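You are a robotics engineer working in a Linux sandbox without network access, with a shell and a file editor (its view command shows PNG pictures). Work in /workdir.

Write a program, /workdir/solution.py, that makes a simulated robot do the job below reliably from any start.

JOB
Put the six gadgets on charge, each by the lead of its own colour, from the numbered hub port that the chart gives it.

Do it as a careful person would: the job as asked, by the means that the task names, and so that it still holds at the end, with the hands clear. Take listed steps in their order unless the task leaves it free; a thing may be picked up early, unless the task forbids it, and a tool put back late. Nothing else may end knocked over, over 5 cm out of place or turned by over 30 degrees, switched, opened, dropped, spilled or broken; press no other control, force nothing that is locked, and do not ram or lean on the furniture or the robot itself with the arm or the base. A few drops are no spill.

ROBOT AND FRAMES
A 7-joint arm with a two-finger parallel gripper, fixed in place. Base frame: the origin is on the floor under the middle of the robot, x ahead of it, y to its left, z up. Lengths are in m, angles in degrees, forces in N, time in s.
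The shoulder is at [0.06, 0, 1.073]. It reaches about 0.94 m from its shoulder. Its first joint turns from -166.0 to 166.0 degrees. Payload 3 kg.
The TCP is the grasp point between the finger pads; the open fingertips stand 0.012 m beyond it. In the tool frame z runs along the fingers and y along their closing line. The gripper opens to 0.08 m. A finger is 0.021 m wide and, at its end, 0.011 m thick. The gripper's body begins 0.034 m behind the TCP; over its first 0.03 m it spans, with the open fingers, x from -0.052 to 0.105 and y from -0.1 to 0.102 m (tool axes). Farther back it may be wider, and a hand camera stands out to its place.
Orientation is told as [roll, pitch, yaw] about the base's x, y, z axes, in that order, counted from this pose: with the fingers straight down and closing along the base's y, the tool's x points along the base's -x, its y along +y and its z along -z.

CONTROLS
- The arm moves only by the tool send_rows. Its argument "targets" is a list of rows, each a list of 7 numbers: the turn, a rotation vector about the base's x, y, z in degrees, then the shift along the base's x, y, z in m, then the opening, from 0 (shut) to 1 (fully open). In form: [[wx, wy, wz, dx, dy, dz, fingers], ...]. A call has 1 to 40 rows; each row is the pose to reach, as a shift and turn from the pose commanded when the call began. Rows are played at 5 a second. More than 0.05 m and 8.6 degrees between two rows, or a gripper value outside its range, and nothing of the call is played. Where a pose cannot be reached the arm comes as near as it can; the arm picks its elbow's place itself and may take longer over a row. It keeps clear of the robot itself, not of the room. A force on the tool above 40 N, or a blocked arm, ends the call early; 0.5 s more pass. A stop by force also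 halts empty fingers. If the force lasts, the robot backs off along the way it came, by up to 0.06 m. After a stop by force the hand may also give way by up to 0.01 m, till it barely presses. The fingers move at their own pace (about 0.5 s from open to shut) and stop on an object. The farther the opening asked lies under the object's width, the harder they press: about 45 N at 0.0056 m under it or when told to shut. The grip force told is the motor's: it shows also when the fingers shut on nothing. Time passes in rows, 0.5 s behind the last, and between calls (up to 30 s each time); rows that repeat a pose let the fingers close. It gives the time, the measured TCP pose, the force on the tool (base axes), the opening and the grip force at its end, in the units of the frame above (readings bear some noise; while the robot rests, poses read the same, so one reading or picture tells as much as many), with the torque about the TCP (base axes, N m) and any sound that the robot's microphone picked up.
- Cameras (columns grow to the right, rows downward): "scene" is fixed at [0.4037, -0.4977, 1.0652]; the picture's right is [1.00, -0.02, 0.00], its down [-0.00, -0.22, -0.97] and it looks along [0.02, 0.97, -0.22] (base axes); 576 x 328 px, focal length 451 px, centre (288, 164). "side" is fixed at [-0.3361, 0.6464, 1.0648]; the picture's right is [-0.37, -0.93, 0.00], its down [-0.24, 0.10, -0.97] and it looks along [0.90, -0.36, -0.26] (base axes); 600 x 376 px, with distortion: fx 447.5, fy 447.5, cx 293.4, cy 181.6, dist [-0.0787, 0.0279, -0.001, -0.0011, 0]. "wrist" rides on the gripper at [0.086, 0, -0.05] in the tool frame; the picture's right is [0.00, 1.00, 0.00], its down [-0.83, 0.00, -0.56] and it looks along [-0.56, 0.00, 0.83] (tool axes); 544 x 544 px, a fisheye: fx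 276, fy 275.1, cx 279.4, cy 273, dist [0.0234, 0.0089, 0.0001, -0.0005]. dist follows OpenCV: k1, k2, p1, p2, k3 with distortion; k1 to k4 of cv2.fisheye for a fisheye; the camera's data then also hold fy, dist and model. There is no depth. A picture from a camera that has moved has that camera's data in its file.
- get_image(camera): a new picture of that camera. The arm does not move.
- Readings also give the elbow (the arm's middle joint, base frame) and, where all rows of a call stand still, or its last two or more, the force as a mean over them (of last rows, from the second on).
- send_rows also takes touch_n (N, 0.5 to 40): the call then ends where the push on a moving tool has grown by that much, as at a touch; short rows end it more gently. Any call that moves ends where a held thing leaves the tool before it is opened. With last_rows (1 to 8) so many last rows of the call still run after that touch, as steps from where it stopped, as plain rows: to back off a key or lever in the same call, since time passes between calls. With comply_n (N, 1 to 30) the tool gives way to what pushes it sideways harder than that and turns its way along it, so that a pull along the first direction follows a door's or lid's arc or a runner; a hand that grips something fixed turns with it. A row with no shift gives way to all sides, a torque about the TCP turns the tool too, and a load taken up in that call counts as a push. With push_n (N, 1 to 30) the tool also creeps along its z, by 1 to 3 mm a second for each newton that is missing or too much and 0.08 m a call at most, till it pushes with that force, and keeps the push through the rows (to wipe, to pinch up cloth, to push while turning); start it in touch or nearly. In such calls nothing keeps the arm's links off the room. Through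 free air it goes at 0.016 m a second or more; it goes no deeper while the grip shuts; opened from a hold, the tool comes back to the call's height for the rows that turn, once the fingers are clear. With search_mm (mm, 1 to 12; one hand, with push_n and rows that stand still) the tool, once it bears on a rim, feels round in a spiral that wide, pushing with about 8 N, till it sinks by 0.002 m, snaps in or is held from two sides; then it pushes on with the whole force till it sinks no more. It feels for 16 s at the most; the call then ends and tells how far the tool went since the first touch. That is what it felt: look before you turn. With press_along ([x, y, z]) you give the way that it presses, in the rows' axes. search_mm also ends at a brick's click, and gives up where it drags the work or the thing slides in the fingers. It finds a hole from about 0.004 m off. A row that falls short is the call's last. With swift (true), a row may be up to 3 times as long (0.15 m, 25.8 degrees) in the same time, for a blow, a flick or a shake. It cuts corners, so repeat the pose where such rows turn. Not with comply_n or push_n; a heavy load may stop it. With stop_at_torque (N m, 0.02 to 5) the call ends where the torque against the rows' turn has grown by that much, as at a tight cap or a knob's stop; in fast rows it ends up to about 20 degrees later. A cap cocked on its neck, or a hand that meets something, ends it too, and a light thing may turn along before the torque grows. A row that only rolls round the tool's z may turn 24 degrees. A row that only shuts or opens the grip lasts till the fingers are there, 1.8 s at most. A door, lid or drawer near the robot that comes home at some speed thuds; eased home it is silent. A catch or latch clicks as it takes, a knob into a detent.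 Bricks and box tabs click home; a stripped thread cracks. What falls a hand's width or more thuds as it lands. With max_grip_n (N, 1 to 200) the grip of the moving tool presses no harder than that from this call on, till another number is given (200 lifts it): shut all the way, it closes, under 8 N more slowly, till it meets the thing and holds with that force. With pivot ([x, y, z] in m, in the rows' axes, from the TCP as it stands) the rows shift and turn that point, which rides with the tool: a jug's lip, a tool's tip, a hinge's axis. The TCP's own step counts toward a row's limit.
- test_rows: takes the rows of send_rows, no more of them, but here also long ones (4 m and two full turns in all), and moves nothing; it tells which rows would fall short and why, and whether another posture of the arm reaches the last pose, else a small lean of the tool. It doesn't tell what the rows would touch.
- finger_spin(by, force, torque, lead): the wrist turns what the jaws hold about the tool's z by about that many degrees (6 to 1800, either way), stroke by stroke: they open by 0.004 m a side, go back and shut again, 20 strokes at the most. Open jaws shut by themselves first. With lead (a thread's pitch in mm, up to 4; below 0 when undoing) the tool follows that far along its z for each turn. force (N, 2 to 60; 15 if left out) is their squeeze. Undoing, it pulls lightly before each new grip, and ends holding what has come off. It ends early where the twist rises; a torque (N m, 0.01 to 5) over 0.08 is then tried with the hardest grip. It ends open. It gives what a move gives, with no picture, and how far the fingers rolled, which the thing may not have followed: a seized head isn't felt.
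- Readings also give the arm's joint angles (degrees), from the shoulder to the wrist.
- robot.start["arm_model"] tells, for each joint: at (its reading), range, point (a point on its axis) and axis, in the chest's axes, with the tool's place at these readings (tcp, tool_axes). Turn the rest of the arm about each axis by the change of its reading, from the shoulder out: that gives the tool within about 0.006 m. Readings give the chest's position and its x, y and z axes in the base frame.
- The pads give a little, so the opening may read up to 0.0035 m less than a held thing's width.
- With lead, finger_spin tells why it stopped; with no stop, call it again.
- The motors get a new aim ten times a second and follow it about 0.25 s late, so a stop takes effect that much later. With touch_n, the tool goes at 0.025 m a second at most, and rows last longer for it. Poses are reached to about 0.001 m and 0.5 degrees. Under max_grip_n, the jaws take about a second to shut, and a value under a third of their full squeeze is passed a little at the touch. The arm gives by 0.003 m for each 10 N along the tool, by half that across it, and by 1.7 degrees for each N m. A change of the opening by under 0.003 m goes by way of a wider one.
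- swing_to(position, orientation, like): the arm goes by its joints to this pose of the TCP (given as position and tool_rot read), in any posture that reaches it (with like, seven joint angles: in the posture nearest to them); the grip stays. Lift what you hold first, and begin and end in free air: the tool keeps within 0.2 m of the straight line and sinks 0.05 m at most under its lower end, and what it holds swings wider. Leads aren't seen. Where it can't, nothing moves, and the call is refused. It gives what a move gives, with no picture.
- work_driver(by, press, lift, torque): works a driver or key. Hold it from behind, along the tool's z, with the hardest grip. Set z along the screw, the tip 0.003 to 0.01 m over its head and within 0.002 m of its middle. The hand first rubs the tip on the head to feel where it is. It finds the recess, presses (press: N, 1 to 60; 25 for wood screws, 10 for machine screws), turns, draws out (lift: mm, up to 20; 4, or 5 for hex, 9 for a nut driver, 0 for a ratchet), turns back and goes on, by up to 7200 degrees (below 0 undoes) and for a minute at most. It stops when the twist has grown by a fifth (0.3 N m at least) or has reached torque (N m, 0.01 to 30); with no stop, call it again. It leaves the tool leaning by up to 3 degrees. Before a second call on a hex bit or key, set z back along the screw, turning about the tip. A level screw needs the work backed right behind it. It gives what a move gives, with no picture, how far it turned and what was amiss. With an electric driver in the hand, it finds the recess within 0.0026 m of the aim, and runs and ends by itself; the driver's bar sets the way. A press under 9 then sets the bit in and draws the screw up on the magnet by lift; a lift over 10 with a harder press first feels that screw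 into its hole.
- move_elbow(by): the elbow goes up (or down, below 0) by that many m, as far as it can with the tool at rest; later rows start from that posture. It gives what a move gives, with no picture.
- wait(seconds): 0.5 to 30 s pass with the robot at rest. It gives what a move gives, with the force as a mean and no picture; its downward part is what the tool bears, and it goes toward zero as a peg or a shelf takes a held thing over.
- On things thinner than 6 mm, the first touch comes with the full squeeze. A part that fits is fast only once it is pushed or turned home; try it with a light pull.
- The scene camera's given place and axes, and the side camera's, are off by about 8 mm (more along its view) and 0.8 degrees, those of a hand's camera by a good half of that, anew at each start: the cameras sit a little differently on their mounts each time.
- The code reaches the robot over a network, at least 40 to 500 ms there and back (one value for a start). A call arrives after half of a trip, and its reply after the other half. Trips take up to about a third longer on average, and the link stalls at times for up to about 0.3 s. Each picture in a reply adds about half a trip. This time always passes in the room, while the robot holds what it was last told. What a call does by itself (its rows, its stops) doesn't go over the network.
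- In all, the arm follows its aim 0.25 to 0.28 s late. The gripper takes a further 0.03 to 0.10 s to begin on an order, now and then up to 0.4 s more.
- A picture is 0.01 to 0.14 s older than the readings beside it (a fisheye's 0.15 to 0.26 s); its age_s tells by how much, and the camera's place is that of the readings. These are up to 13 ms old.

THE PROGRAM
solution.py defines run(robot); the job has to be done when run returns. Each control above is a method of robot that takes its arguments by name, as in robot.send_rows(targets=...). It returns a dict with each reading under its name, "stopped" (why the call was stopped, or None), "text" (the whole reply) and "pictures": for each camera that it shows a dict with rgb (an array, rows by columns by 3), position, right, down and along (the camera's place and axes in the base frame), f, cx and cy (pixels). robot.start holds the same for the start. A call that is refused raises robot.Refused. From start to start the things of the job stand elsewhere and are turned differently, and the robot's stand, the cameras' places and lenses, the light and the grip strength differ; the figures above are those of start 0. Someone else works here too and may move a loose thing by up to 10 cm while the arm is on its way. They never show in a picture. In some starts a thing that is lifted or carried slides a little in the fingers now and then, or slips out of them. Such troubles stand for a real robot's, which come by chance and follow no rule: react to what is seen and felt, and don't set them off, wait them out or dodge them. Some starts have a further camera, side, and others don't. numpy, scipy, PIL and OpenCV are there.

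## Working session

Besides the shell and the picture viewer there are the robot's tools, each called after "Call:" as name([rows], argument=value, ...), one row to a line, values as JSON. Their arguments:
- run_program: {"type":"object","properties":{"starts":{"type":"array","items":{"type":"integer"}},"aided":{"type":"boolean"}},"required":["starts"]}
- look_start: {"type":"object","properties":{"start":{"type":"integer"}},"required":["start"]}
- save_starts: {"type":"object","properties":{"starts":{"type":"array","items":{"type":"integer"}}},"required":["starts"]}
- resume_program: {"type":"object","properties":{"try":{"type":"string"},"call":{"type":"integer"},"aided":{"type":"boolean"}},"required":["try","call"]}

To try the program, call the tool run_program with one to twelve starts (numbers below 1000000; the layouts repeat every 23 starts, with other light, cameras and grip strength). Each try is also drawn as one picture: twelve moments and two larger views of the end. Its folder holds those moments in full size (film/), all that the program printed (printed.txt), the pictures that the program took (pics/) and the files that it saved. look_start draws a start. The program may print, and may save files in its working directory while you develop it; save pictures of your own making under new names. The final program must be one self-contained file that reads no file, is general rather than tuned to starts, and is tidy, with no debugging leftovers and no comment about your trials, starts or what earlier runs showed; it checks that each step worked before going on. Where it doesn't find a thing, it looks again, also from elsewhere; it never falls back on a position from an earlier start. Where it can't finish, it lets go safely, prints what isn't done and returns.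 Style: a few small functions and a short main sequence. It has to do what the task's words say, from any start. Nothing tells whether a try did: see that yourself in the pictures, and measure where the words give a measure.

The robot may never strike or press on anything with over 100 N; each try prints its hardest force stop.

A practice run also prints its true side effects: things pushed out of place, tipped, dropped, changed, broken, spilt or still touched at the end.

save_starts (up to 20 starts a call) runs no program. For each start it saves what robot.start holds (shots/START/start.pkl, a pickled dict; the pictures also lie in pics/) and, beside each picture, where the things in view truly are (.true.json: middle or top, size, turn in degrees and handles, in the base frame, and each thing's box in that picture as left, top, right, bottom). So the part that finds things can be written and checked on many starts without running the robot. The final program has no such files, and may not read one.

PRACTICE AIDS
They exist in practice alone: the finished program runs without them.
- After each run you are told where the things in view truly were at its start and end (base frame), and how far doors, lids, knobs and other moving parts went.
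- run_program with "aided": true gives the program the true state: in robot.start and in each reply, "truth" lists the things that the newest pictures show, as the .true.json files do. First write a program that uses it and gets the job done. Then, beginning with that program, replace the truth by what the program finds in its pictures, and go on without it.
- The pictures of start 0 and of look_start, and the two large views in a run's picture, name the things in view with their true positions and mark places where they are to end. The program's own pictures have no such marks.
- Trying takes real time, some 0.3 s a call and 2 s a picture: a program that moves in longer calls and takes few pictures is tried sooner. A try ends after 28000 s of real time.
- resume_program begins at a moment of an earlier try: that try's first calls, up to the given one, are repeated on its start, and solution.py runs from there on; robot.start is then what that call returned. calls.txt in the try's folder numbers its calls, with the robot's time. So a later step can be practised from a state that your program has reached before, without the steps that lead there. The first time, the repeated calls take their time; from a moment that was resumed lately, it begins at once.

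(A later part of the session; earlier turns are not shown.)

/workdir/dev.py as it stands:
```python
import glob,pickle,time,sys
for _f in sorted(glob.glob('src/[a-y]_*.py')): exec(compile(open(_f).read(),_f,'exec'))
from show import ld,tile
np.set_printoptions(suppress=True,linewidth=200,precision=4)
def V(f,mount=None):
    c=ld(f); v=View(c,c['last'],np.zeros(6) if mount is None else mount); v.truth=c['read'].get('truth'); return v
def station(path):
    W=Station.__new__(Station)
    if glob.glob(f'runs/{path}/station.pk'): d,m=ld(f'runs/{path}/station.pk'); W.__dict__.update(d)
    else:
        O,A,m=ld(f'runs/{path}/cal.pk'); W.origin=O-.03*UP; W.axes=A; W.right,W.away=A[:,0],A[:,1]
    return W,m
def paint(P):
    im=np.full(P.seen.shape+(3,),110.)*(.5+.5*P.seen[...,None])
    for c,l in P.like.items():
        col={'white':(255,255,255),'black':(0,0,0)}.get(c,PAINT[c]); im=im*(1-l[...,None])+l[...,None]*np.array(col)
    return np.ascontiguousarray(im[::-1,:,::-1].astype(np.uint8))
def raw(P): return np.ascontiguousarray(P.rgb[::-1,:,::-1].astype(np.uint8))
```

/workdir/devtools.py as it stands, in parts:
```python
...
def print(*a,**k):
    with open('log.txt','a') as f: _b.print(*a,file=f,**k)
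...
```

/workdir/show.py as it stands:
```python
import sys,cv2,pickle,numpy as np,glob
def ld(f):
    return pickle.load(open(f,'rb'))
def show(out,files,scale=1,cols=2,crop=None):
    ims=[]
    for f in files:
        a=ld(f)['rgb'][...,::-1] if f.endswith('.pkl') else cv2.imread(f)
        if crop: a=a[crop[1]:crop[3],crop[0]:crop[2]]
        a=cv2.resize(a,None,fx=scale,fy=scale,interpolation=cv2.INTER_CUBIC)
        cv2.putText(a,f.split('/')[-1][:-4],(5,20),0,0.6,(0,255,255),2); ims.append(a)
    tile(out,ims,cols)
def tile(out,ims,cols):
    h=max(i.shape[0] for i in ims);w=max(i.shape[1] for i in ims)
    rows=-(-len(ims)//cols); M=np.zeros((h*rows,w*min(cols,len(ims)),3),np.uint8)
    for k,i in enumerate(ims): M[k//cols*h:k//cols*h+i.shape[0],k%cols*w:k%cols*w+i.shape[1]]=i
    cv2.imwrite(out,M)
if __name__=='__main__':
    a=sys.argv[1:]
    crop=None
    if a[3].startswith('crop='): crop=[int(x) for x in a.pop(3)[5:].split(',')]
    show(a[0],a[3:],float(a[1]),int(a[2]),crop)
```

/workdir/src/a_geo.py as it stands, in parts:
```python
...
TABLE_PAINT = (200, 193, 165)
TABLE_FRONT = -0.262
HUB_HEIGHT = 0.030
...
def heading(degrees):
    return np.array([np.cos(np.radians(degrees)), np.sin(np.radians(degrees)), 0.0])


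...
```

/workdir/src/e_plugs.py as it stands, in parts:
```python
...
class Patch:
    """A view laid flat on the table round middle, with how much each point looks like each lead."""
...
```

View /workdir/v/a.png

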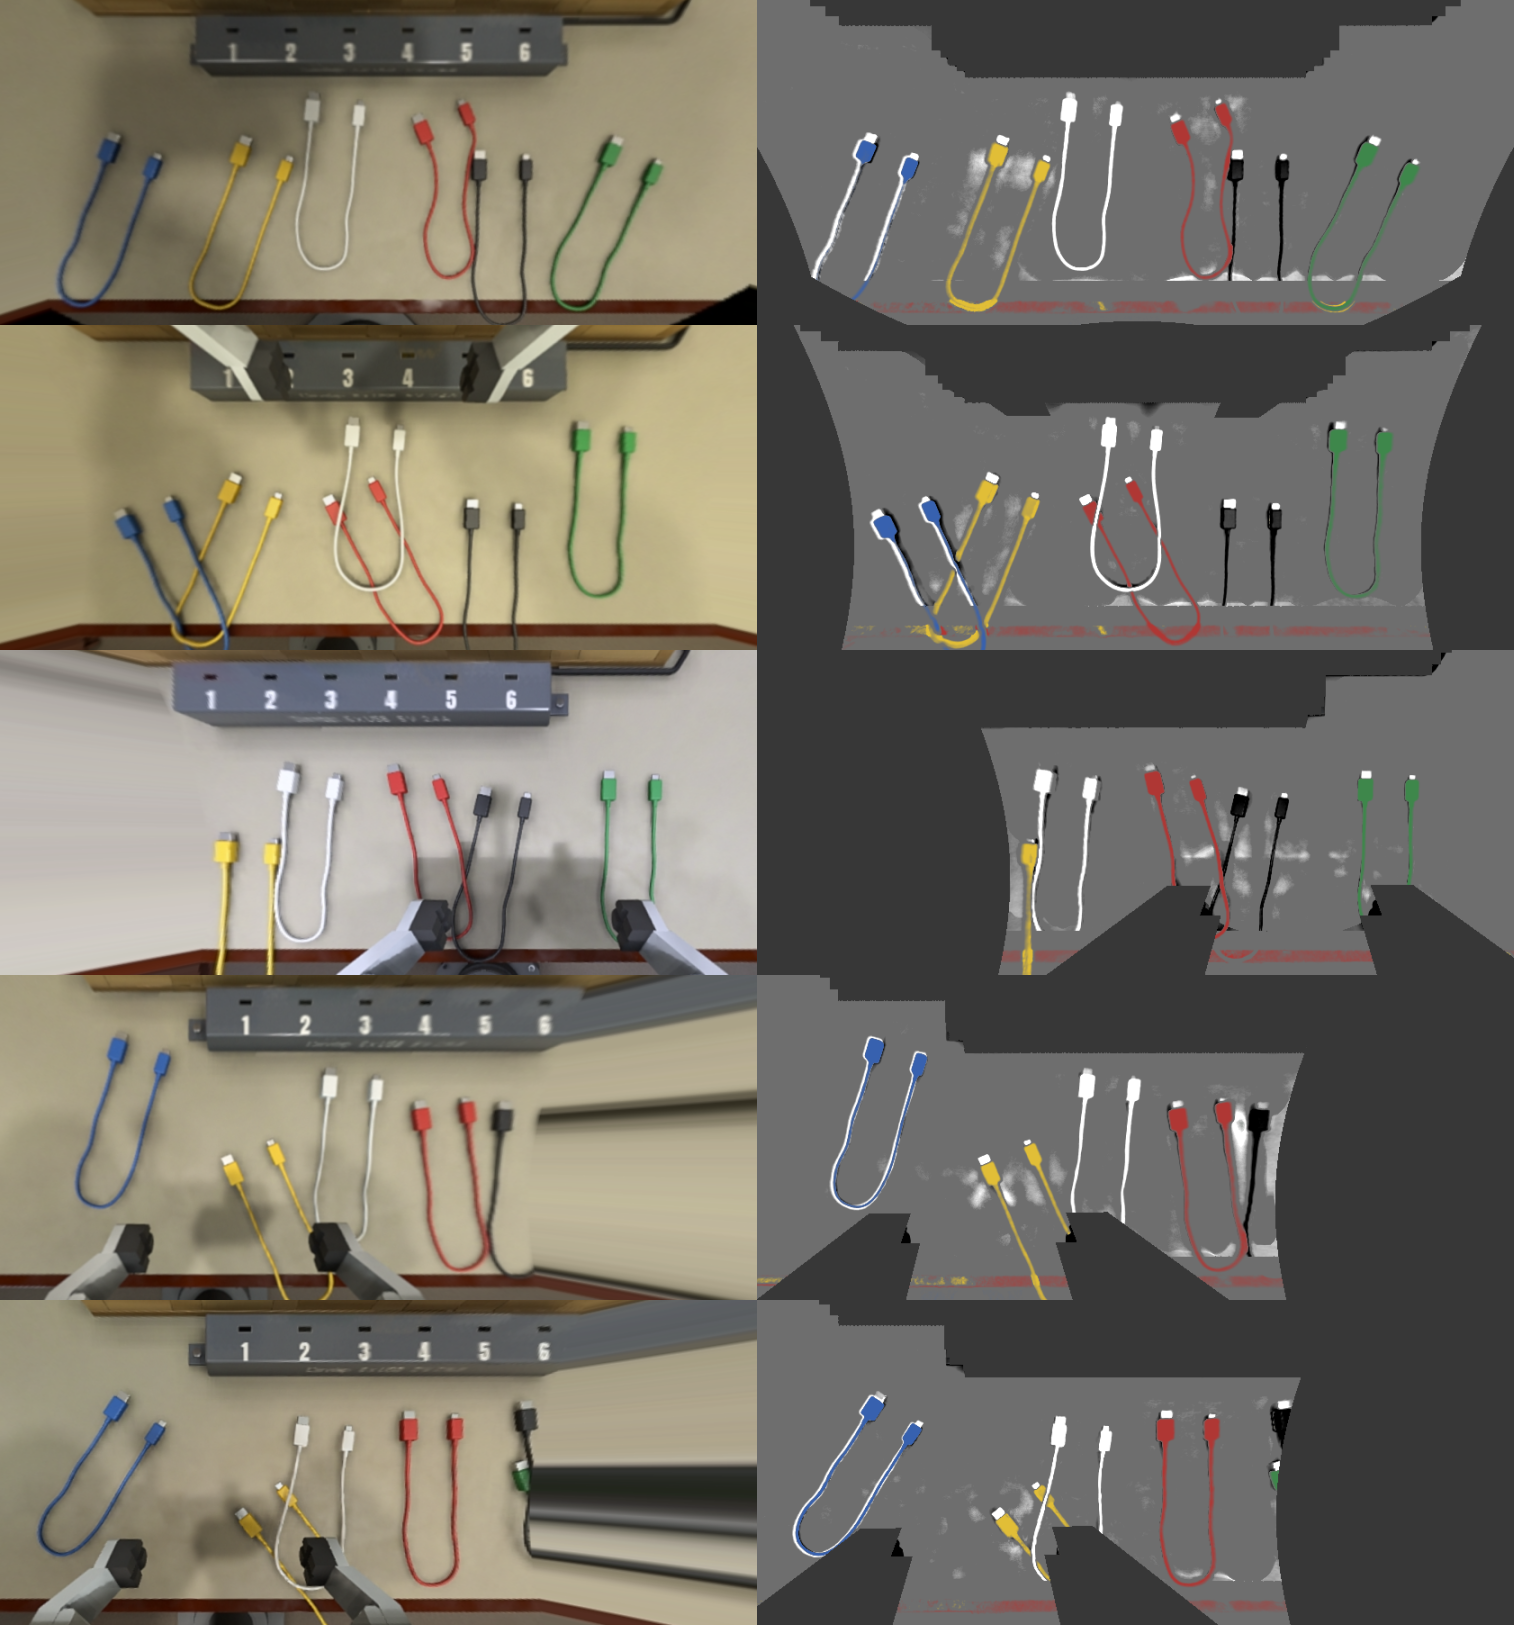

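```bash
cd /workdir; sed -i 's/TABLE_FRONT = -0.262/TABLE_FRONT = -0.275/' src/a_geo.py; cat > t1.py <<'E'
from dev import *
for s in (0,3,6,20,21,22):
  W,m=station(f'009_start{s}'); T=V(f'runs/009_start{s}/001_c.pkl').truth; t=[x for x in T if x['name']=='hub plug'][4]
  out=[]
  for k in (1,4,8):
    v=V(f'runs/009_start{s}/00{k}_c.pkl',m); c=np.array(t['centre'])-.004*heading(t['yaw']+90)
    P=Patch(v,W,c,(.08,.08),.001); d=np.linalg.norm(P.points-c,axis=-1); q=P.tone[...,2]-P.tone[...,1]
    bg=P.seen&(cv2.dilate(sum(l for c_,l in P.like.items() if c_!='white').astype(np.float32),np.ones((7,7)))<.2)&(cv2.dilate((cv2.blur(q,(3,3))>.07).astype(np.uint8),np.ones((7,7)))==0)
    out.append(f"dl {np.percentile(P.tone[d<.005][:,0],[10,90]).round(2)} q {np.percentile(q[d<.005],[10,90]).round(2)} bg q {np.percentile(q[bg],[1,99]).round(2)} dl {np.percentile(P.tone[bg][:,0],[99]).round(2)} max {P.rgb[d<.005].max():.0f}")
  print(s,*out,sep='\n   ')
E
python3 t1.py
```

```text
0
   dl [0.39 0.43] q [0.15 0.17] bg q [-0.03  0.04] dl [0.07] max 165
   dl [0.33 0.4 ] q [0.13 0.15] bg q [-0.03  0.04] dl [0.08] max 180
   dl [0.4  0.44] q [0.14 0.15] bg q [-0.03  0.04] dl [0.05] max 220
3
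   dl [0.32 0.35] q [0.25 0.26] bg q [-0.04  0.03] dl [0.05] max 255
   dl [0.38 0.43] q [0.17 0.18] bg q [-0.03  0.03] dl [0.08] max 236
   dl [0.38 0.41] q [0.18 0.19] bg q [-0.03  0.02] dl [0.05] max 242
6
   dl [0.36 0.4 ] q [0.14 0.15] bg q [-0.02  0.03] dl [0.05] max 215
   dl [0.37 0.39] q [0.13 0.14] bg q [-0.02  0.03] dl [0.08] max 243
   dl [0.32 0.33] q [0.13 0.14] bg q [-0.02  0.02] dl [0.04] max 253
20
   dl [0.4  0.44] q [0.14 0.15] bg q [-0.03  0.04] dl [0.06] max 234
   dl [0.25 0.31] q [0.14 0.16] bg q [-0.03  0.02] dl [0.06] max 178
   dl [0.42 0.45] q [0.14 0.15] bg q [-0.02  0.02] dl [0.06] max 243
21
   dl [0.34 0.4 ] q [0.11 0.16] bg q [-0.03  0.05] dl [0.05] max 218
   dl [0.34 0.36] q [0.14 0.15] bg q [-0.02  0.05] dl [0.07] max 242
   dl [0.35 0.37] q [0.15 0.16] bg q [-0.02  0.03] dl [0.04] max 247
22
   dl [0.27 0.31] q [0.13 0.14] bg q [-0.02  0.03] dl [0.05] max 202
   dl [0.34 0.36] q [0.18 0.19] bg q [-0.02  0.03] dl [0.05] max 229
   dl [0.32 0.35] q [0.16 0.17] bg q [-0.03  0.03] dl [0.05] max 222
```

```bash
cd /workdir && ls && ls runs && wc -l src/*.py devtools.py dev.py exp.py && cat mk.sh && cat src/a_geo.py src/b_view.py
```

```text
dev.py
devtools.py
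exp.py
lib.py
m2.py
mk.sh
mont.py
pics
runs
shots
show.py
solution.py
src
start0
t1.py
t2.py
v
003_start0
004_start0
005_start0
006_start0
007_start0
008_start0
008_start1
008_start10
008_start13
008_start16
008_start2
008_start20
008_start21
008_start22
008_start3
008_start5
008_start6
009_start0
009_start20
009_start21
009_start22
009_start3
009_start6
010_start0
010_start21
010_start22
010_start6
011_start21
   76 src/a_geo.py
   64 src/b_view.py
  238 src/c_station.py
  169 src/d_arm.py
   32 src/e_plugs.py
   36 devtools.py
   18 dev.py
   22 exp.py
  655 total
#!/bin/bash
cat src/[a-y]_*.py devtools.py $1 > solution.py
"""Puts six gadgets on charge: each lead goes from the hub port on the chart to its gadget."""
import time

import cv2
import numpy as np
from scipy import ndimage
from scipy.optimize import least_squares, linear_sum_assignment
from scipy.spatial.transform import Rotation

UP = np.array([0.0, 0.0, 1.0])
DOWN_TOOL = np.diag([-1.0, 1.0, -1.0])
SHOULDER = np.array([0.06, 0.0, 1.073])
PAINT = {"red": (175, 55, 52), "yellow": (225, 190, 55), "green": (62, 135, 75),
         "blue": (55, 97, 175), "white": (216, 216, 212), "black": (58, 58, 58)}
TABLE_PAINT = (200, 193, 165)
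TABLE_FRONT = -0.275
HUB_HEIGHT = 0.030
PORT_PITCH = 0.060
PORT_SIZE = (0.013, 0.0055)
SOCKET_SIZE = (0.009, 0.004)
DEBUG = {}


class Trouble(Exception):
    """A step did not work."""


# ---------------------------------------------------------------- geometry

def unit(vector):
    vector = np.asarray(vector, float)
    return vector / np.linalg.norm(vector, axis=-1, keepdims=True)


def turn(axis, degrees):
    return Rotation.from_rotvec(unit(axis) * np.radians(degrees)).as_matrix()


def matrix(rotvec):
    return Rotation.from_rotvec(rotvec).as_matrix()


def rotvec(rotation):
    return Rotation.from_matrix(rotation).as_rotvec()


def heading(degrees):
    return np.array([np.cos(np.radians(degrees)), np.sin(np.radians(degrees)), 0.0])


def azimuth(vector):
    return np.degrees(np.arctan2(vector[1], vector[0]))


def grid(origin, axes, xs, ys):
    """Points of a plane, rows along ys and columns along xs."""
    return origin + xs[None, :, None] * axes[:, 0] + ys[:, None, None] * axes[:, 1]


def span(half, step):
    count = int(round(half / step))
    return np.arange(-count, count + 1) * step


def between(start, end, count):
    """Evenly spaced poses after start, up to end."""
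    spin = rotvec(end[1] @ start[1].T)
    return [(start[0] + (end[0] - start[0]) * part, matrix(spin * part) @ start[1])
            for part in np.arange(1, count + 1) / count]


def tool_pose(reading):
    rotation = Rotation.from_euler("xyz", reading["tool_rot"], degrees=True).as_matrix()
    return np.array(reading["position"], float), rotation @ DOWN_TOOL


# ---------------------------------------------------------------- pictures

class View:
    """A picture of the wrist camera; mount is its shared correction (shift, rotation vector)."""

    def __init__(self, picture, reading, mount):
        self.rgb = np.asarray(picture["rgb"], np.float32)
        self.light = self.rgb.mean(-1)
        self.place = np.array(picture["position"], float)
        self.axes = np.array([picture["right"], picture["down"], picture["along"]], float).T
        self.focal = np.array([picture["f"], picture.get("fy", picture["f"])])
        self.centre = np.array([picture["cx"], picture["cy"]])
        self.dist = picture["dist"]
        self.tcp, self.tool = tool_pose(reading)
        self.opening = reading["grip_width"]
        self.mount = mount

    def eye(self):
        return self.place + self.axes @ self.mount[:3]

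    def pixels(self, points):
        local = (points - self.eye()) @ (self.axes @ matrix(self.mount[3:]))
        radius = np.hypot(local[..., 0], local[..., 1]) + 1e-12
        angle = np.arctan2(radius, local[..., 2])
        bent = angle * np.polyval([*self.dist[3::-1], 1.0], angle ** 2)
        return self.centre + self.focal * local[..., :2] * (bent / radius)[..., None]

    def sample(self, points, image=None):
        """The picture's values (or those of an image made from it) at a 2D array of points."""
        at = self.pixels(points).astype(np.float32)
        return cv2.remap(self.rgb if image is None else image, at[..., 0], at[..., 1],
                         cv2.INTER_LINEAR, borderMode=cv2.BORDER_REPLICATE)

    def shows(self, points):
        """Which points lie in the picture and are not hidden by the hand."""
        at = self.pixels(points) - self.centre
        seen = (np.abs(at).max(-1) < 258) & (np.linalg.norm(at, axis=-1) < 305)
        eye = (self.eye() - self.tcp) @ self.tool
        ray = (points - self.tcp) @ self.tool - eye
        for face in (0.012, -0.012):
            part = (face - eye[0]) / np.minimum(ray[..., 0], -1e-9)
            y, z = np.abs(eye[1] + part * ray[..., 1]), eye[2] + part * ray[..., 2]
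            finger = (z < 0.015) & (y > self.opening / 2 - 0.003) & (y < self.opening / 2 + 0.026 - 0.6 * z)
            seen &= ~((part < 1) & (finger | (z < -0.030)))
        return seen


def tones(rgb):
    """Log brightness, redness and blueness."""
    log = np.log(rgb + 6.0)
    return np.stack([log.mean(-1), log[..., 0] - log[..., 1], log[..., 2] - log[..., 1]], -1)


def peak(score):
    """The highest point of a 2D score as fractional (row, column), and its value."""
    top = np.array(np.unravel_index(np.argmax(score), score.shape))
    at = top.astype(float)
    for axis, step in enumerate(np.eye(2, dtype=int)):
        if 0 < top[axis] < score.shape[axis] - 1:
            before, middle, after = (score[tuple(top + k * step)] for k in (-1, 0, 1))
            at[axis] += 0.5 * (before - after) / min(before - 2 * middle + after, -1e-9)
    return at, score[tuple(top)]
```

```bash
cd /workdir && cat src/c_station.py
```

```text
# ---------------------------------------------------------------- hub, gadgets and chart

def facing(away):
    """Axes of the work: to the right, away from the robot, up."""
    away = unit([away[0], away[1], 0.0])
    return np.array([np.cross(away, UP), away, UP]).T


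def digit_rows(flat, step, shortest, longest):
    """Rows of six light marks on a dark ground: (clearness, first, last) in pixels, best first."""
    size = int(longest / 11 / step) | 1
    marks = cv2.morphologyEx(flat, cv2.MORPH_TOPHAT, np.ones((size, size), np.uint8))
    marks = cv2.GaussianBlur(marks, (0, 0), size / 8)
    spots = np.argwhere((marks == ndimage.maximum_filter(marks, size)) & (marks > 0.15))
    first, last = (spots[k] for k in np.triu_indices(len(spots), 1))
    length = np.linalg.norm(last - first, axis=1) * step
    first, last = (end[(length > shortest) & (length < longest)] for end in (first, last))
    line = first[:, None] + (last - first)[:, None] * np.linspace(0, 1, 11)[:, None]
    values = ndimage.map_coordinates(marks, line.transpose(2, 0, 1), order=1)
    clearness = values[:, ::2].min(1) - values[:, 1::2].max(1)
    return [(clearness[k], first[k], last[k]) for k in np.argsort(-clearness) if clearness[k] > 0.08]


def hub_likeness(view, origin, axes):
    """How well the picture agrees with a grey, numbered hub at origin and a wooden rack behind it."""
    us, vs = span(0.24, 0.003), span(0.08, 0.003)
    u, v = np.meshgrid(us, vs)
    expected = np.zeros(u.shape + (2,), np.float32)
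    expected[v > 0.02] = (-0.6, -0.6)
    expected[(np.abs(u) < 0.187) & (np.abs(v + 0.015) < 0.03)] = (-0.8, 0.6)
    expected[(np.abs(u) < 0.18) & (np.abs(u % PORT_PITCH - 0.03) < 0.006) & (np.abs(v + 0.022) < 0.009)] = (0.3, 0.3)
    shown = tones(view.sample(grid(origin, axes, us, vs))) @ np.float32([[1, 0], [0, -1], [0, 1]])
    return cv2.matchTemplate(shown, cv2.blur(expected, (3, 3)), cv2.TM_CCOEFF_NORMED)[0, 0]


def spot_hub(view, top=0.77, step=0.002):
    """The middle of the port row and the axes of the work, from the hub's numbers; or None."""
    points = grid(np.append(view.tcp[:2], top), np.eye(3), span(0.7, step), span(0.7, step))
    flat = np.where(view.shows(points), view.sample(points, tones(view.rgb))[..., 0], 6).astype(np.float32)
    best, found = 0.55, None
    for _, first, last in digit_rows(flat, step, 4.5 * PORT_PITCH, 5.5 * PORT_PITCH)[:12]:
        first, last = points[tuple(first)], points[tuple(last)]
        middle, away = (first + last) / 2, np.cross(UP, last - first)
        axes = facing(away * np.sign(away @ (middle - SHOULDER)))
        likeness = hub_likeness(view, middle + 0.022 * axes[:, 1], axes)
        DEBUG.setdefault('like',[]).append(round(float(likeness),2))
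        if likeness > best:
            best, found = likeness, (middle + 0.022 * axes[:, 1], axes)
    return found


def slot_score(view, middle, axes, reach, size, step=0.0005):
    """How much a level patch round middle looks like a dark slot with a light rim, point by point."""
    u, v = np.meshgrid(span(size[0] / 2 + 0.003, step), span(size[1] / 2 + 0.0025, step))
    edge = np.maximum(np.abs(u) - size[0] / 2, np.abs(v) - size[1] / 2)
    patterns = [cv2.GaussianBlur(np.select([edge < 0, edge < 0.001], [-1, rim]).astype(np.float32), (0, 0), 0.0006 / step)
                for rim in (0.3, 2.5)]
    us, vs = (span(half + step * (count // 2), step) for half, count in zip(reach, edge.shape[::-1]))
    patch = view.sample(grid(middle, axes, us, vs), view.light)
    patch += 3.0 * (np.indices(patch.shape).sum(0) % 2).astype(np.float32)
    points = grid(middle, axes, span(reach[0], step), span(reach[1], step))
    score = np.max([cv2.matchTemplate(patch, pattern, cv2.TM_CCOEFF_NORMED) for pattern in patterns], 0)
    return np.where(view.shows(points), score, 0), points


def best_slot(view, score, points):
    """The pixel of the clearest slot in a score, or None."""
    at, value = peak(score)
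    if value < 0.6 or min(at) == 0 or min(np.array(score.shape) - 1 - at) == 0:
        return None
    return view.pixels(np.array([ndimage.map_coordinates(points[..., k], at[:, None], order=1)[0] for k in range(3)]))


def port_places(origin, axes):
    return origin + np.outer((np.arange(6) - 2.5) * PORT_PITCH, axes[:, 0])


def port_sightings(view, origin, axes, reach):
    """(view, port, pixel) of the ports; the row as a whole is sought within reach first."""
    ports = port_places(origin, axes)
    scores = [slot_score(view, port, axes, (reach, reach), PORT_SIZE) for port in ports]
    together = sum(ndimage.maximum_filter(score, 11) for score, _ in scores)
    shift = grid(0, axes, span(reach, 0.0005), span(reach, 0.0005))[np.unravel_index(
        np.argmax(cv2.blur(together.astype(np.float32), (7, 7))), together.shape)]
    pixels = [best_slot(view, *slot_score(view, port + shift, axes, (0.006, 0.005), PORT_SIZE)) for port in ports]
    return [(view, number, pixel) for number, pixel in enumerate(pixels) if pixel is not None]


def calibrate(views, origin, axes):
    """Fits the hub's place and the camera's mount to the ports as they show in the views."""
    mount, guess = views[0].mount, np.concatenate([origin, [azimuth(axes[:, 1])], views[0].mount])

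    def errors(values):
        mount[:] = values[4:]
        ports = port_places(values[:3], facing(heading(values[3])))
        return np.concatenate([view.pixels(ports[number]) - pixel for view, number, pixel in seen]
                              + [mount / np.repeat([0.02, 0.02], 3)])

    for reach in (0.022, 0.003):
        seen = [entry for view in views for entry in port_sightings(view, origin, axes, reach)]
        if len(seen) < 3 * len(views):
            raise Trouble("the hub's ports do not show")
        guess = least_squares(errors, guess, loss="cauchy", f_scale=1.5 if reach > 0.01 else 0.7, x_scale="jac").x
        origin, axes = guess[:3], facing(heading(guess[3]))
    if np.median(np.abs(errors(guess))) > 1.0:
        raise Trouble("the hub's ports do not fit together")
    DEBUG.update(err=errors(guess),seen=seen)
    return origin, axes


def triangulate(sightings, guess):
    """The point that shows at the given (view, pixel)s, and its worst error in pixels."""
    fit = least_squares(lambda point: np.concatenate([view.pixels(point) - pixel for view, pixel in sightings]),
                        guess, x_scale=0.001)
    return fit.x, np.abs(fit.fun).max()


def socket_candidates(views, origin, axes, step=0.001):
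    """Places behind the hub where several views agree on a slot, clearest first."""
    middle, maps = origin + axes @ [0, 0.06, 0.085], []
    for view in views:
        score, _ = slot_score(view, middle, axes, (0.38, 0.06), SOCKET_SIZE, step / 2)
        maps.append((ndimage.maximum_filter(score, 3).astype(np.float32), (view.eye() - middle) @ axes))
    heights, us, vs = span(0.06, step), span(0.34, step), span(0.03, step)
    votes = np.zeros((len(heights), len(vs), len(us)), np.float32)
    for layer, height in zip(votes, heights):
        scores = []
        for score, eye in maps:
            scale = eye[2] / (eye[2] - height)
            warp = np.array([[2 * scale, 0, ((us[0] - eye[0]) * scale + eye[0] + 0.38) * 2 / step],
                             [0, 2 * scale, ((vs[0] - eye[1]) * scale + eye[1] + 0.06) * 2 / step]])
            scores.append(cv2.warpAffine(score, warp, layer.shape[::-1], flags=cv2.WARP_INVERSE_MAP + cv2.INTER_LINEAR))
        layer[:] = np.sort(scores, 0)[-2] + 0.1 * np.mean(scores, 0)
    tops = np.argwhere((votes == ndimage.maximum_filter(votes, 13)) & (votes > 0.55))
    tops = sorted(tops, key=lambda top: -votes[tuple(top)])
    DEBUG['votes']=[votes[tuple(top)] for top in tops]
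    return [middle + axes @ [us[column], vs[row], heights[layer]] for layer, row, column in tops]


def measure_socket(views, guess, axes):
    """The socket's place and the colour of the top round it, or None."""
    seen = [(view, best_slot(view, *slot_score(view, guess, axes, (0.003, 0.003), SOCKET_SIZE))) for view in views]
    seen = [(view, pixel) for view, pixel in seen if pixel is not None and unit(view.eye() - guess)[2] > 0.55]
    if len(seen) < 2:
        return None
    place, error = triangulate(seen, guess)
    beside = grid(place, axes, np.array([-16, -13, -10, 10, 13, 16]) / 1000, span(0.002, 0.002))
    nearest = max((view for view, _ in seen), key=lambda view: unit(view.eye() - place)[2])
    DEBUG['e']=(error,len(seen))
    return (place, np.median(nearest.sample(beside), (0, 1))) if error < 1.0 else None


def name_colours(samples):
    """Names six colour samples, each colour once, whatever the light: (mismatch, names)."""
    found, known = tones(np.array(samples)), tones(np.array(list(PAINT.values()), float))
    gap = ((found - found.mean(0))[:, None] - (known - known.mean(0))) * [0.6, 1, 1]
    cost = np.linalg.norm(gap, axis=-1)
    rows, columns = linear_sum_assignment(cost)
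    return cost[rows, columns].max(), [list(PAINT)[column] for column in columns]


def find_sockets(views, origin, axes):
    """The socket of each gadget by its colour."""
    found = [measure_socket(views, guess, axes) for guess in socket_candidates(views, origin, axes)[:14]]
    found = [entry for entry in found if entry]
    row, kept = np.median([place @ axes[:, 1] for place, _ in found[:5]] or [0]), []
    for place, colour in found:
        if abs(place @ axes[:, 1] - row) < 0.008 and all(abs((place - other) @ axes[:, 0]) > 0.05 for other, _ in kept):
            kept.append((place, colour))
    mismatch, names = name_colours([colour for _, colour in kept[:6]]) if len(kept) >= 6 else (1, [])
    DEBUG['sock']=mismatch
    if mismatch > 0.6:
        raise Trouble("the gadgets' sockets do not all show")
    return {name: place for name, (place, _) in zip(names, kept)}


def read_chart(views, origin, axes, step=0.001):
    """The port (0 to 5) of each colour, from the lines that end over the chart's numbers."""
    sheet, readings = axes @ turn([1, 0, 0], 60), []
    points = grid(origin + axes @ [0, 0.146, 0.1], sheet, span(0.22, step), span(0.06, step))
    for view in views:
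        flat = np.where(view.shows(points), view.sample(points, tones(view.rgb))[..., 0], 6).astype(np.float32)
        for _, first, last in digit_rows(flat, step, 0.19, 0.30)[:3]:
            ends = sorted((points[tuple(first)], points[tuple(last)]), key=lambda end: end @ axes[:, 0])
            for shift in grid(0, sheet, span(0.005, 0.001), span(0.018, 0.003) + 0.034).reshape(-1, 3):
                stubs = np.linspace(*ends, 6)[None] + shift
                if view.shows(stubs).all():
                    readings.append(name_colours(view.sample(stubs)[0]))
    mismatch, names = min(readings, default=(1, []))
    DEBUG['chart']=mismatch
    if mismatch > 0.5:
        raise Trouble("the chart cannot be read")
    return {name: port for port, name in enumerate(names)}


class Station:
    """Where the hub, the sockets and the table are, and which port each colour gets."""

    def __init__(self, arm):
        top, self.axes = self.search(arm)
        self.origin = top - HUB_HEIGHT * UP
        away, views = self.axes[:, 1], []
        for place, tool in [((0, -0.08, 0.25), leaning(away, 0, -1)), ((0, -0.07, 0.16), leaning(-away, 25))] + [
                ((u, -0.02, 0.21), leaning(away, 40)) for u in (0.24, 0.09, -0.09, -0.24)]:
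            arm.travel(self.at(*place), tool)
            views.append(arm.look())
        top, self.axes = calibrate(views, top, self.axes)
        self.origin, self.ports = top - HUB_HEIGHT * UP, port_places(top, self.axes)
        self.right, self.away = self.axes[:, 0], self.axes[:, 1]
        self.sockets = find_sockets(views[2:], top, self.axes)
        self.chart = read_chart(views, top, self.axes)

    @staticmethod
    def search(arm):
        for bearing in (20, -20, 60, -60, 0, 40):
            arm.travel(SHOULDER + 0.08 * UP + 0.36 * heading(bearing), leaning(heading(bearing), 0, -1))
            found = spot_hub(arm.look())
            if found:
                return found
        raise Trouble("the hub is nowhere to be seen")

    def at(self, u, v, height):
        return self.origin + self.axes @ [u, v, height]

    def local(self, points):
        return (points - self.origin) @ self.axes

    def hides(self, eye, points):
        """Which points are hidden from the eye by the hub or the rack, or lie behind them."""
        eye, points = self.local(eye), self.local(points)
        hidden = np.zeros(points.shape[:-1], bool)
        for part in (0, 0.5, 1):
            u, v, _ = np.moveaxis(points + (eye - points) * part * 0.028 / (eye[2] - 0.005), -1, 0)
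            hidden |= (np.abs(u) < 0.19) & (v > -0.036) | (np.abs(u) < 0.33) & (v > 0.022) | (v > 0.1)
            hidden |= (np.abs(u) < 0.207) & (np.abs(v + 0.008) < 0.014)
        return hidden
```

```bash
cd /workdir && cat src/d_arm.py src/e_plugs.py devtools.py dev.py exp.py
```

```text
# ---------------------------------------------------------------- the arm

class Joints:
    """The arm's kinematics and a planner for postures that keep off the joint limits."""

    def __init__(self, start):
        model, chest = start["arm_model"], np.array(start["chest axes"]).T
        self.zero = np.array(model["at"])
        self.low, self.high = np.array(model["range"]).T
        self.points = np.array(model["point"]) @ chest.T + start["chest position"]
        self.axes = unit(np.array(model["axis"]) @ chest.T)
        self.tcp = chest @ model["tcp"] + start["chest position"]
        self.tool = matrix(rotvec(chest @ np.array(model["tool_axes"]).T))

    def forward(self, angles):
        """Tool place, tool axes, Jacobian per degree and the joints' places."""
        spins = matrix(self.axes * np.radians(angles - self.zero)[:, None])
        total, shift, points, axes = np.eye(3), np.zeros(3), np.zeros((7, 3)), np.zeros((7, 3))
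        for k in range(7):
            points[k], axes[k] = total @ self.points[k] + shift, total @ self.axes[k]
            total = total @ spins[k]
            shift = points[k] - total @ self.points[k]
        place = total @ self.tcp + shift
        return place, total @ self.tool, np.radians(np.hstack([np.cross(axes, place - points), axes]).T), points

    def misfit(self, angles, pose, weight, any_roll):
        """Residuals of one posture (pose error and strain) with their Jacobian."""
        place, tool, jacobian, _ = self.forward(angles)
        error = np.append(place - pose[0], rotvec(tool @ pose[1].T))
        if any_roll:
            error[3:] = np.cross(pose[1][:, 2], tool[:, 2])
            jacobian[3:] -= np.outer(tool[:, 2], tool[:, 2] @ jacobian[3:])
        weights = weight * np.repeat([100.0, 12.0], 3)
        below, above = 4 * np.exp((self.low - angles) / 12), 4 * np.exp((angles - self.high) / 12)
        return (np.concatenate([error * weights, below + above, [angles[2] / 80]]),
                np.vstack([jacobian * weights[:, None], np.diag(above - below) / 12, np.eye(7)[2] / 80]))

    def relax(self, poses, path, start=None, any_roll=False):
        """Improves a path of postures through the poses; the last pose is met exactly."""
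        path, count = np.array(path, float), len(poses)
        steps = (np.eye(7 * count) - np.eye(7 * count, k=-7)) / 40 * (start is not None)
        for _ in range(30):
            moves = steps @ (path - (0 if start is None else start)).ravel()
            cost, slope, curve = moves @ moves, steps.T @ moves, steps.T @ steps + 2e-4 * np.eye(7 * count)
            for k, pose in enumerate(poses):
                last, block = k == count - 1, slice(7 * k, 7 * k + 7)
                error, jacobian = self.misfit(path[k], pose, 20 if last else 1, any_roll and not last)
                cost += error @ error
                slope[block] += jacobian.T @ error
                curve[block, block] += jacobian.T @ jacobian
            change = -np.linalg.solve(curve, slope).reshape(count, 7)
            if np.abs(change).max() < 0.2:
                break
            path = np.clip(path + change * min(1, 20 / np.abs(change).max()), self.low, self.high)
        return cost, path

    def postures(self, pose):
        """Distinct postures that reach the pose, as (strain, angles), easiest first."""
        found = []
        for forearm in (0, -120, 120):
            seed = np.array([azimuth(pose[0] - SHOULDER), 20, 0, 120, forearm, 30, -45.0])
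            tool = self.forward(seed)[1]
            roll = np.degrees(np.arctan2(tool[:, 1] @ pose[1][:, 0], tool[:, 0] @ pose[1][:, 0]))
            roll *= np.sign(self.axes[6] @ self.tool[:, 2])
            for wrist in {np.clip(roll + k, -150, 150) for k in (-360, 0, 360) if abs(roll + k) < 240}:
                cost, path = self.relax([pose], [seed + wrist * np.eye(7)[6]])
                if cost < 12 and all(np.abs(path[0] - other).max() > 25 for _, other in found):
                    found.append((cost, path[0]))
        return sorted(found, key=lambda entry: entry[0])

    def plan(self, start, poses, any_roll):
        """The easiest path of postures from start through the poses, with its cost."""
        parts = np.arange(1, len(poses) + 1)[:, None] / len(poses)
        paths = [self.relax(poses, start + (goal - start) * parts, start, any_roll)
                 for _, goal in self.postures(poses[-1])]
        if not paths:
            raise Trouble("a pose is out of reach")
        return min(paths, key=lambda entry: entry[0])

    def shortcuts(self, start, path, slack):
        """Drops the postures that a straight swing of the joints passes closely anyway."""
        def close(first, second, passed):
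            return all(np.linalg.norm(self.marks(first + (second - first) * (k + 1) / (len(passed) + 1))
                                      - self.marks(posture), axis=1).max() < slack for k, posture in enumerate(passed))
        kept = []
        while len(path):
            far = max(k for k in range(len(path)) if close(start, path[k], path[:k]))
            start, path = path[far], path[far + 1:]
            kept.append(start)
        return kept

    def marks(self, angles):
        place, tool, _, _ = self.forward(angles)
        return np.array([place, place - 0.15 * tool[:, 2]])


class Arm:
    """The robot's controls in terms of tool poses."""

    def __init__(self, robot):
        self.robot, self.joints = robot, Joints(robot.start)
        self.grip, self.mount = 1.0, np.zeros(6)
        self.note(robot.start)

    def note(self, reading):
        self.reading = reading
        self.place, self.tool = tool_pose(reading)
        self.angles = np.array(reading["joint angles"])
        return reading

    def rows(self, poses, **options):
        rows = [[*np.degrees(rotvec(tool @ self.tool.T)), *(place - self.place), self.grip] for place, tool in poses]
        return self.note(self.robot.send_rows(targets=np.array(rows).tolist(), **options))

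    def line(self, place, tool=None, step=0.04, **options):
        """Goes straight to a pose. Only with touch_n may the move end early."""
        goal = (np.asarray(place), self.tool if tool is None else tool)
        count = max(np.linalg.norm(goal[0] - self.place) / step, np.linalg.norm(rotvec(goal[1] @ self.tool.T)) / 0.14)
        poses = between((self.place, self.tool), goal, int(count) + 1)
        for first in range(0, len(poses), 40):
            if self.rows(poses[first:first + 40], **options)["stopped"]:
                break
        if not (options.get("touch_n") and self.reading["stopped"]):
            self.confirm(goal)
        return self.reading

    def confirm(self, goal):
        if self.reading["stopped"]:
            raise Trouble(f"the arm was stopped ({self.reading['stopped']})")
        if np.linalg.norm(goal[0] - self.place) > 0.008 or np.linalg.norm(rotvec(goal[1] @ self.tool.T)) > 0.06:
            raise Trouble("the arm fell short")

    def swing(self, angles, goal=None):
        place, tool = goal or self.joints.forward(angles)[:2]
        angles_xyz = Rotation.from_matrix(tool @ DOWN_TOOL.T).as_euler("xyz", degrees=True)
        self.note(self.robot.swing_to(position=place.tolist(), orientation=angles_xyz.tolist(), like=angles.tolist()))
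        self.confirm((place, tool))

    def follow(self, poses, any_roll=False, slack=0.025):
        """Passes near the poses and ends at the last, in postures that keep off the joint limits."""
        _, path = self.joints.plan(self.angles, poses, any_roll)
        *hops, last = self.joints.shortcuts(self.angles, path, slack)
        for angles in hops:
            self.swing(angles)
        self.swing(last, poses[-1])

    def travel(self, place, tool):
        """Goes through free air with an empty hand, turning the wrist whichever way is easier."""
        tilt = np.cross(tool[:, 2], self.tool[:, 2])
        angle = np.arctan2(np.linalg.norm(tilt), tool[:, 2] @ self.tool[:, 2])
        unrolled = matrix(tilt * angle / max(np.linalg.norm(tilt), 1e-9)) @ tool
        self.follow(between((self.place, unrolled), (place, tool), 6), any_roll=True)

    def fingers(self, grip, **options):
        self.grip = grip
        return self.rows([(self.place, self.tool)], **options)

    def look(self):
        time.sleep(0.25)
        return View(self.robot.get_image(camera="wrist")["pictures"]["wrist"], self.reading, self.mount)


def leaning(pointing, lean, side=1):
    """Tool axes with the fingers tilted by lean towards a level direction; side 1 puts the camera on that side."""
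    sin, cos = np.sin(np.radians(lean)), np.cos(np.radians(lean))
    x, z = side * (cos * pointing + sin * UP), sin * pointing - cos * UP
    return np.array([x, np.cross(z, x), z]).T


# ---------------------------------------------------------------- leads and plugs

class Patch:
    """A view laid flat on the table round middle, with how much each point looks like each lead."""

    def __init__(self, view, station, middle, reach, step):
        self.axes, self.step, self.eye = station.axes, step, view.eye()
        self.points = grid(np.append(middle[:2], station.origin[2] + 0.005), self.axes,
                           span(reach[0], step), span(reach[1], step))
        self.seen = view.shows(self.points) & ~station.hides(self.eye, self.points)
        rgb = view.sample(self.points)
        ground = self.seen & (station.local(self.points)[..., 1] > TABLE_FRONT)
        plain = np.where(ground[..., None], rgb, np.median(rgb[ground], 0) if ground.any() else 0)
        self.tone = tones(rgb) - tones(cv2.medianBlur(plain.astype(np.uint8), int(0.045 / step) | 1).astype(np.float32))
        self.like = {colour: likeness(self.tone, colour) * (ground if colour in ("black", "white") else self.seen)
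                     for colour in PAINT}
        self.rgb=rgb


def likeness(tone, colour):
    """0 to 1: how much a tone, taken against the table's, is that of a lead."""
    light, red, blue = tone[..., 0], tone[..., 1], tone[..., 2]
    neutral = np.clip(3 - np.hypot(red + 0.03, blue - 0.12) / 0.12, 0, 1)
    if colour == "black":
        return np.clip((-light - 0.3) / 0.45, 0, 1) * neutral
    if colour == "white":
        return np.clip((light + 1.6 * (blue - red) - 0.05) / 0.25, 0, 1) * neutral
    hue = (tones(np.array(PAINT[colour], float)) - tones(np.array(TABLE_PAINT, float)))[1:]
    along, across = red * hue[0] + blue * hue[1], np.abs(red * hue[1] - blue * hue[0])
    return np.clip((along - across) / (hue @ hue) * 2 - 0.25, 0, 1).astype(np.float32)


import pickle as _pk
np.set_printoptions(suppress=True,linewidth=200,precision=4)
class Spy:
    """wraps the robot: keeps every picture with its reading"""
    def __init__(s,robot):
        s._r=robot; s.start=robot.start; s.Refused=robot.Refused; s.last=robot.start; s.n=0; s.calls=0; s.tag=''; s.truth=robot.start.get('truth')
    def __getattr__(s,name):
        f=getattr(s._r,name)
        def call(**kw):
            r=f(**kw); s.calls+=1
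            if r.get('truth'): s.truth=r['truth']
            if name=='get_image':
                c=dict(r['pictures'][kw['camera']]); c['read']={k:v for k,v in r.items() if k!='pictures'}
                c['last']={k:v for k,v in s.last.items() if k not in('pictures','arm_model')}; c['call']=s.calls
                _pk.dump(c,open(f'{s.n:03d}{s.tag}.pkl','wb')); s.n+=1; s.tag=''
            elif 'position' in r: s.last=r
            return r
        return call
def snap(arm,tag,cam='wrist'):
    arm.robot.tag='_'+tag
    return arm.look() if cam=='wrist' else arm.robot.get_image(camera=cam)
def show(arm,tag=''):
    r=arm.reading; print(tag,'#',arm.robot.calls,'t',r['time'],r['position'],r['tool_rot'],'F',r['ft_force'],'w',r['grip_width'],'q',np.round(r['joint angles']),r['stopped'] or '')
import os as _os, builtins as _b
def print(*a,**k):
    with open('log.txt','a') as f: _b.print(*a,file=f,**k)
try: START=int(_os.getcwd().split('start')[-1])
except Exception: START=-1
TRUE_ORDER=['red','blue','green','yellow','white']
def tru(arm,name,near):
    return min([t for t in arm.robot.truth if t['name']==name],key=lambda t:np.linalg.norm(np.array(t['centre'])-near))
def tstr(t,W):
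    c=(np.array(t['centre'])-W.origin)@W.axes*1000
    return f"{t['name']} {c.round()} yaw {(t['yaw']-azimuth(W.axes[:,0])+90)%180-90:.0f} tilt {t['tilt']} z {np.round((np.array(t['foot_top_z'])-.74)*1000)}"
def load_station(arm,path):
    d,m=_pk.load(open('/workdir/runs/'+path+'/station.pk','rb')); W=Station.__new__(Station); W.__dict__.update(d); arm.mount[:]=m; return W
import glob,pickle,time,sys
for _f in sorted(glob.glob('src/[a-y]_*.py')): exec(compile(open(_f).read(),_f,'exec'))
from show import ld,tile
np.set_printoptions(suppress=True,linewidth=200,precision=4)
def V(f,mount=None):
    c=ld(f); v=View(c,c['last'],np.zeros(6) if mount is None else mount); v.truth=c['read'].get('truth'); return v
def station(path):
    W=Station.__new__(Station)
    if glob.glob(f'runs/{path}/station.pk'): d,m=ld(f'runs/{path}/station.pk'); W.__dict__.update(d)
    else:
        O,A,m=ld(f'runs/{path}/cal.pk'); W.origin=O-.03*UP; W.axes=A; W.right,W.away=A[:,0],A[:,1]
    return W,m
def paint(P):
    im=np.full(P.seen.shape+(3,),110.)*(.5+.5*P.seen[...,None])
    for c,l in P.like.items():
        col={'white':(255,255,255),'black':(0,0,0)}.get(c,PAINT[c]); im=im*(1-l[...,None])+l[...,None]*np.array(col)
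    return np.ascontiguousarray(im[::-1,:,::-1].astype(np.uint8))
def raw(P): return np.ascontiguousarray(P.rgb[::-1,:,::-1].astype(np.uint8))
def run(robot):
    arm=Arm(Spy(robot)); arm.grip=.4; W=load_station(arm,'010_start21'); v=W.away; W.origin[2]=.74; col='yellow'
    snap(arm,'a')
    t=tru(arm,'gadget plug',W.at(-.08,-.16,0)); print(tstr(t,W))
    d=heading(t['yaw']+90); d*=-np.sign(d@v); c=np.array(t['centre']); tcp=c+d*(0.015-0.007-0.017); tcp[2]=.7567
    R=leaning(d,45)
    arm.travel(tcp+.14*UP,R); arm.grip=.36; arm.line(tcp+.04*UP,R); snap(arm,'pre')
    arm.line(tcp+.005*UP,R,step=.012); arm.line(tcp,R,step=.0012,touch_n=3); show(arm,'down'); snap(arm,'down'); snap(arm,'down','scene');print(tstr(tru(arm,'gadget plug',c),W))
    arm.fingers(0); show(arm,'shut'); print(tstr(tru(arm,'gadget plug',c),W))
    hole=W.sockets[col]; R2=leaning(v,45,-1)
    goal=hole-.0127*v+(.024+.012)*UP; g=W.local(goal); h=W.local(arm.place)
    arm.line(arm.place+.03*UP,step=.015)
    mid=(W.at((h[0]+g[0])/2,-.09,g[2]+.02),leaning(v,0,-1))
    arm.follow(between((arm.place,arm.tool),mid,3)+between(mid,(goal+.03*UP,R2),4)); show(arm,'over'); snap(arm,'over','scene')
    arm.line(goal,R2,step=.015); snap(arm,'above'); print(tstr(tru(arm,'gadget plug',hole),W),W.local(arm.place),W.local(hole))
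    arm.line(goal-.022*UP,R2,step=.003,touch_n=4); show(arm,'touch'); print(W.local(arm.place),arm.reading.get('heard'))
    arm.rows([(arm.place,arm.tool)]*3,push_n=12,search_mm=4,press_along=[0,0,-1]); show(arm,'search'); print(W.local(arm.place),arm.reading.get('heard'),arm.reading.get('the tool went since the first touch'));print(tstr(tru(arm,'gadget plug',hole),W))
    snap(arm,'in','scene')
    arm.fingers(.36); show(arm,'open')
    arm.line(arm.place-.05*arm.tool[:,2]+.02*UP,step=.02); snap(arm,'back','scene')
    arm.travel(W.at(0,-.1,.25),leaning(v,30)); snap(arm,'end'); snap(arm,'end','scene')
    print(tstr(tru(arm,'gadget plug',hole),W),tstr(tru(arm,'hub plug',hole),W))
```

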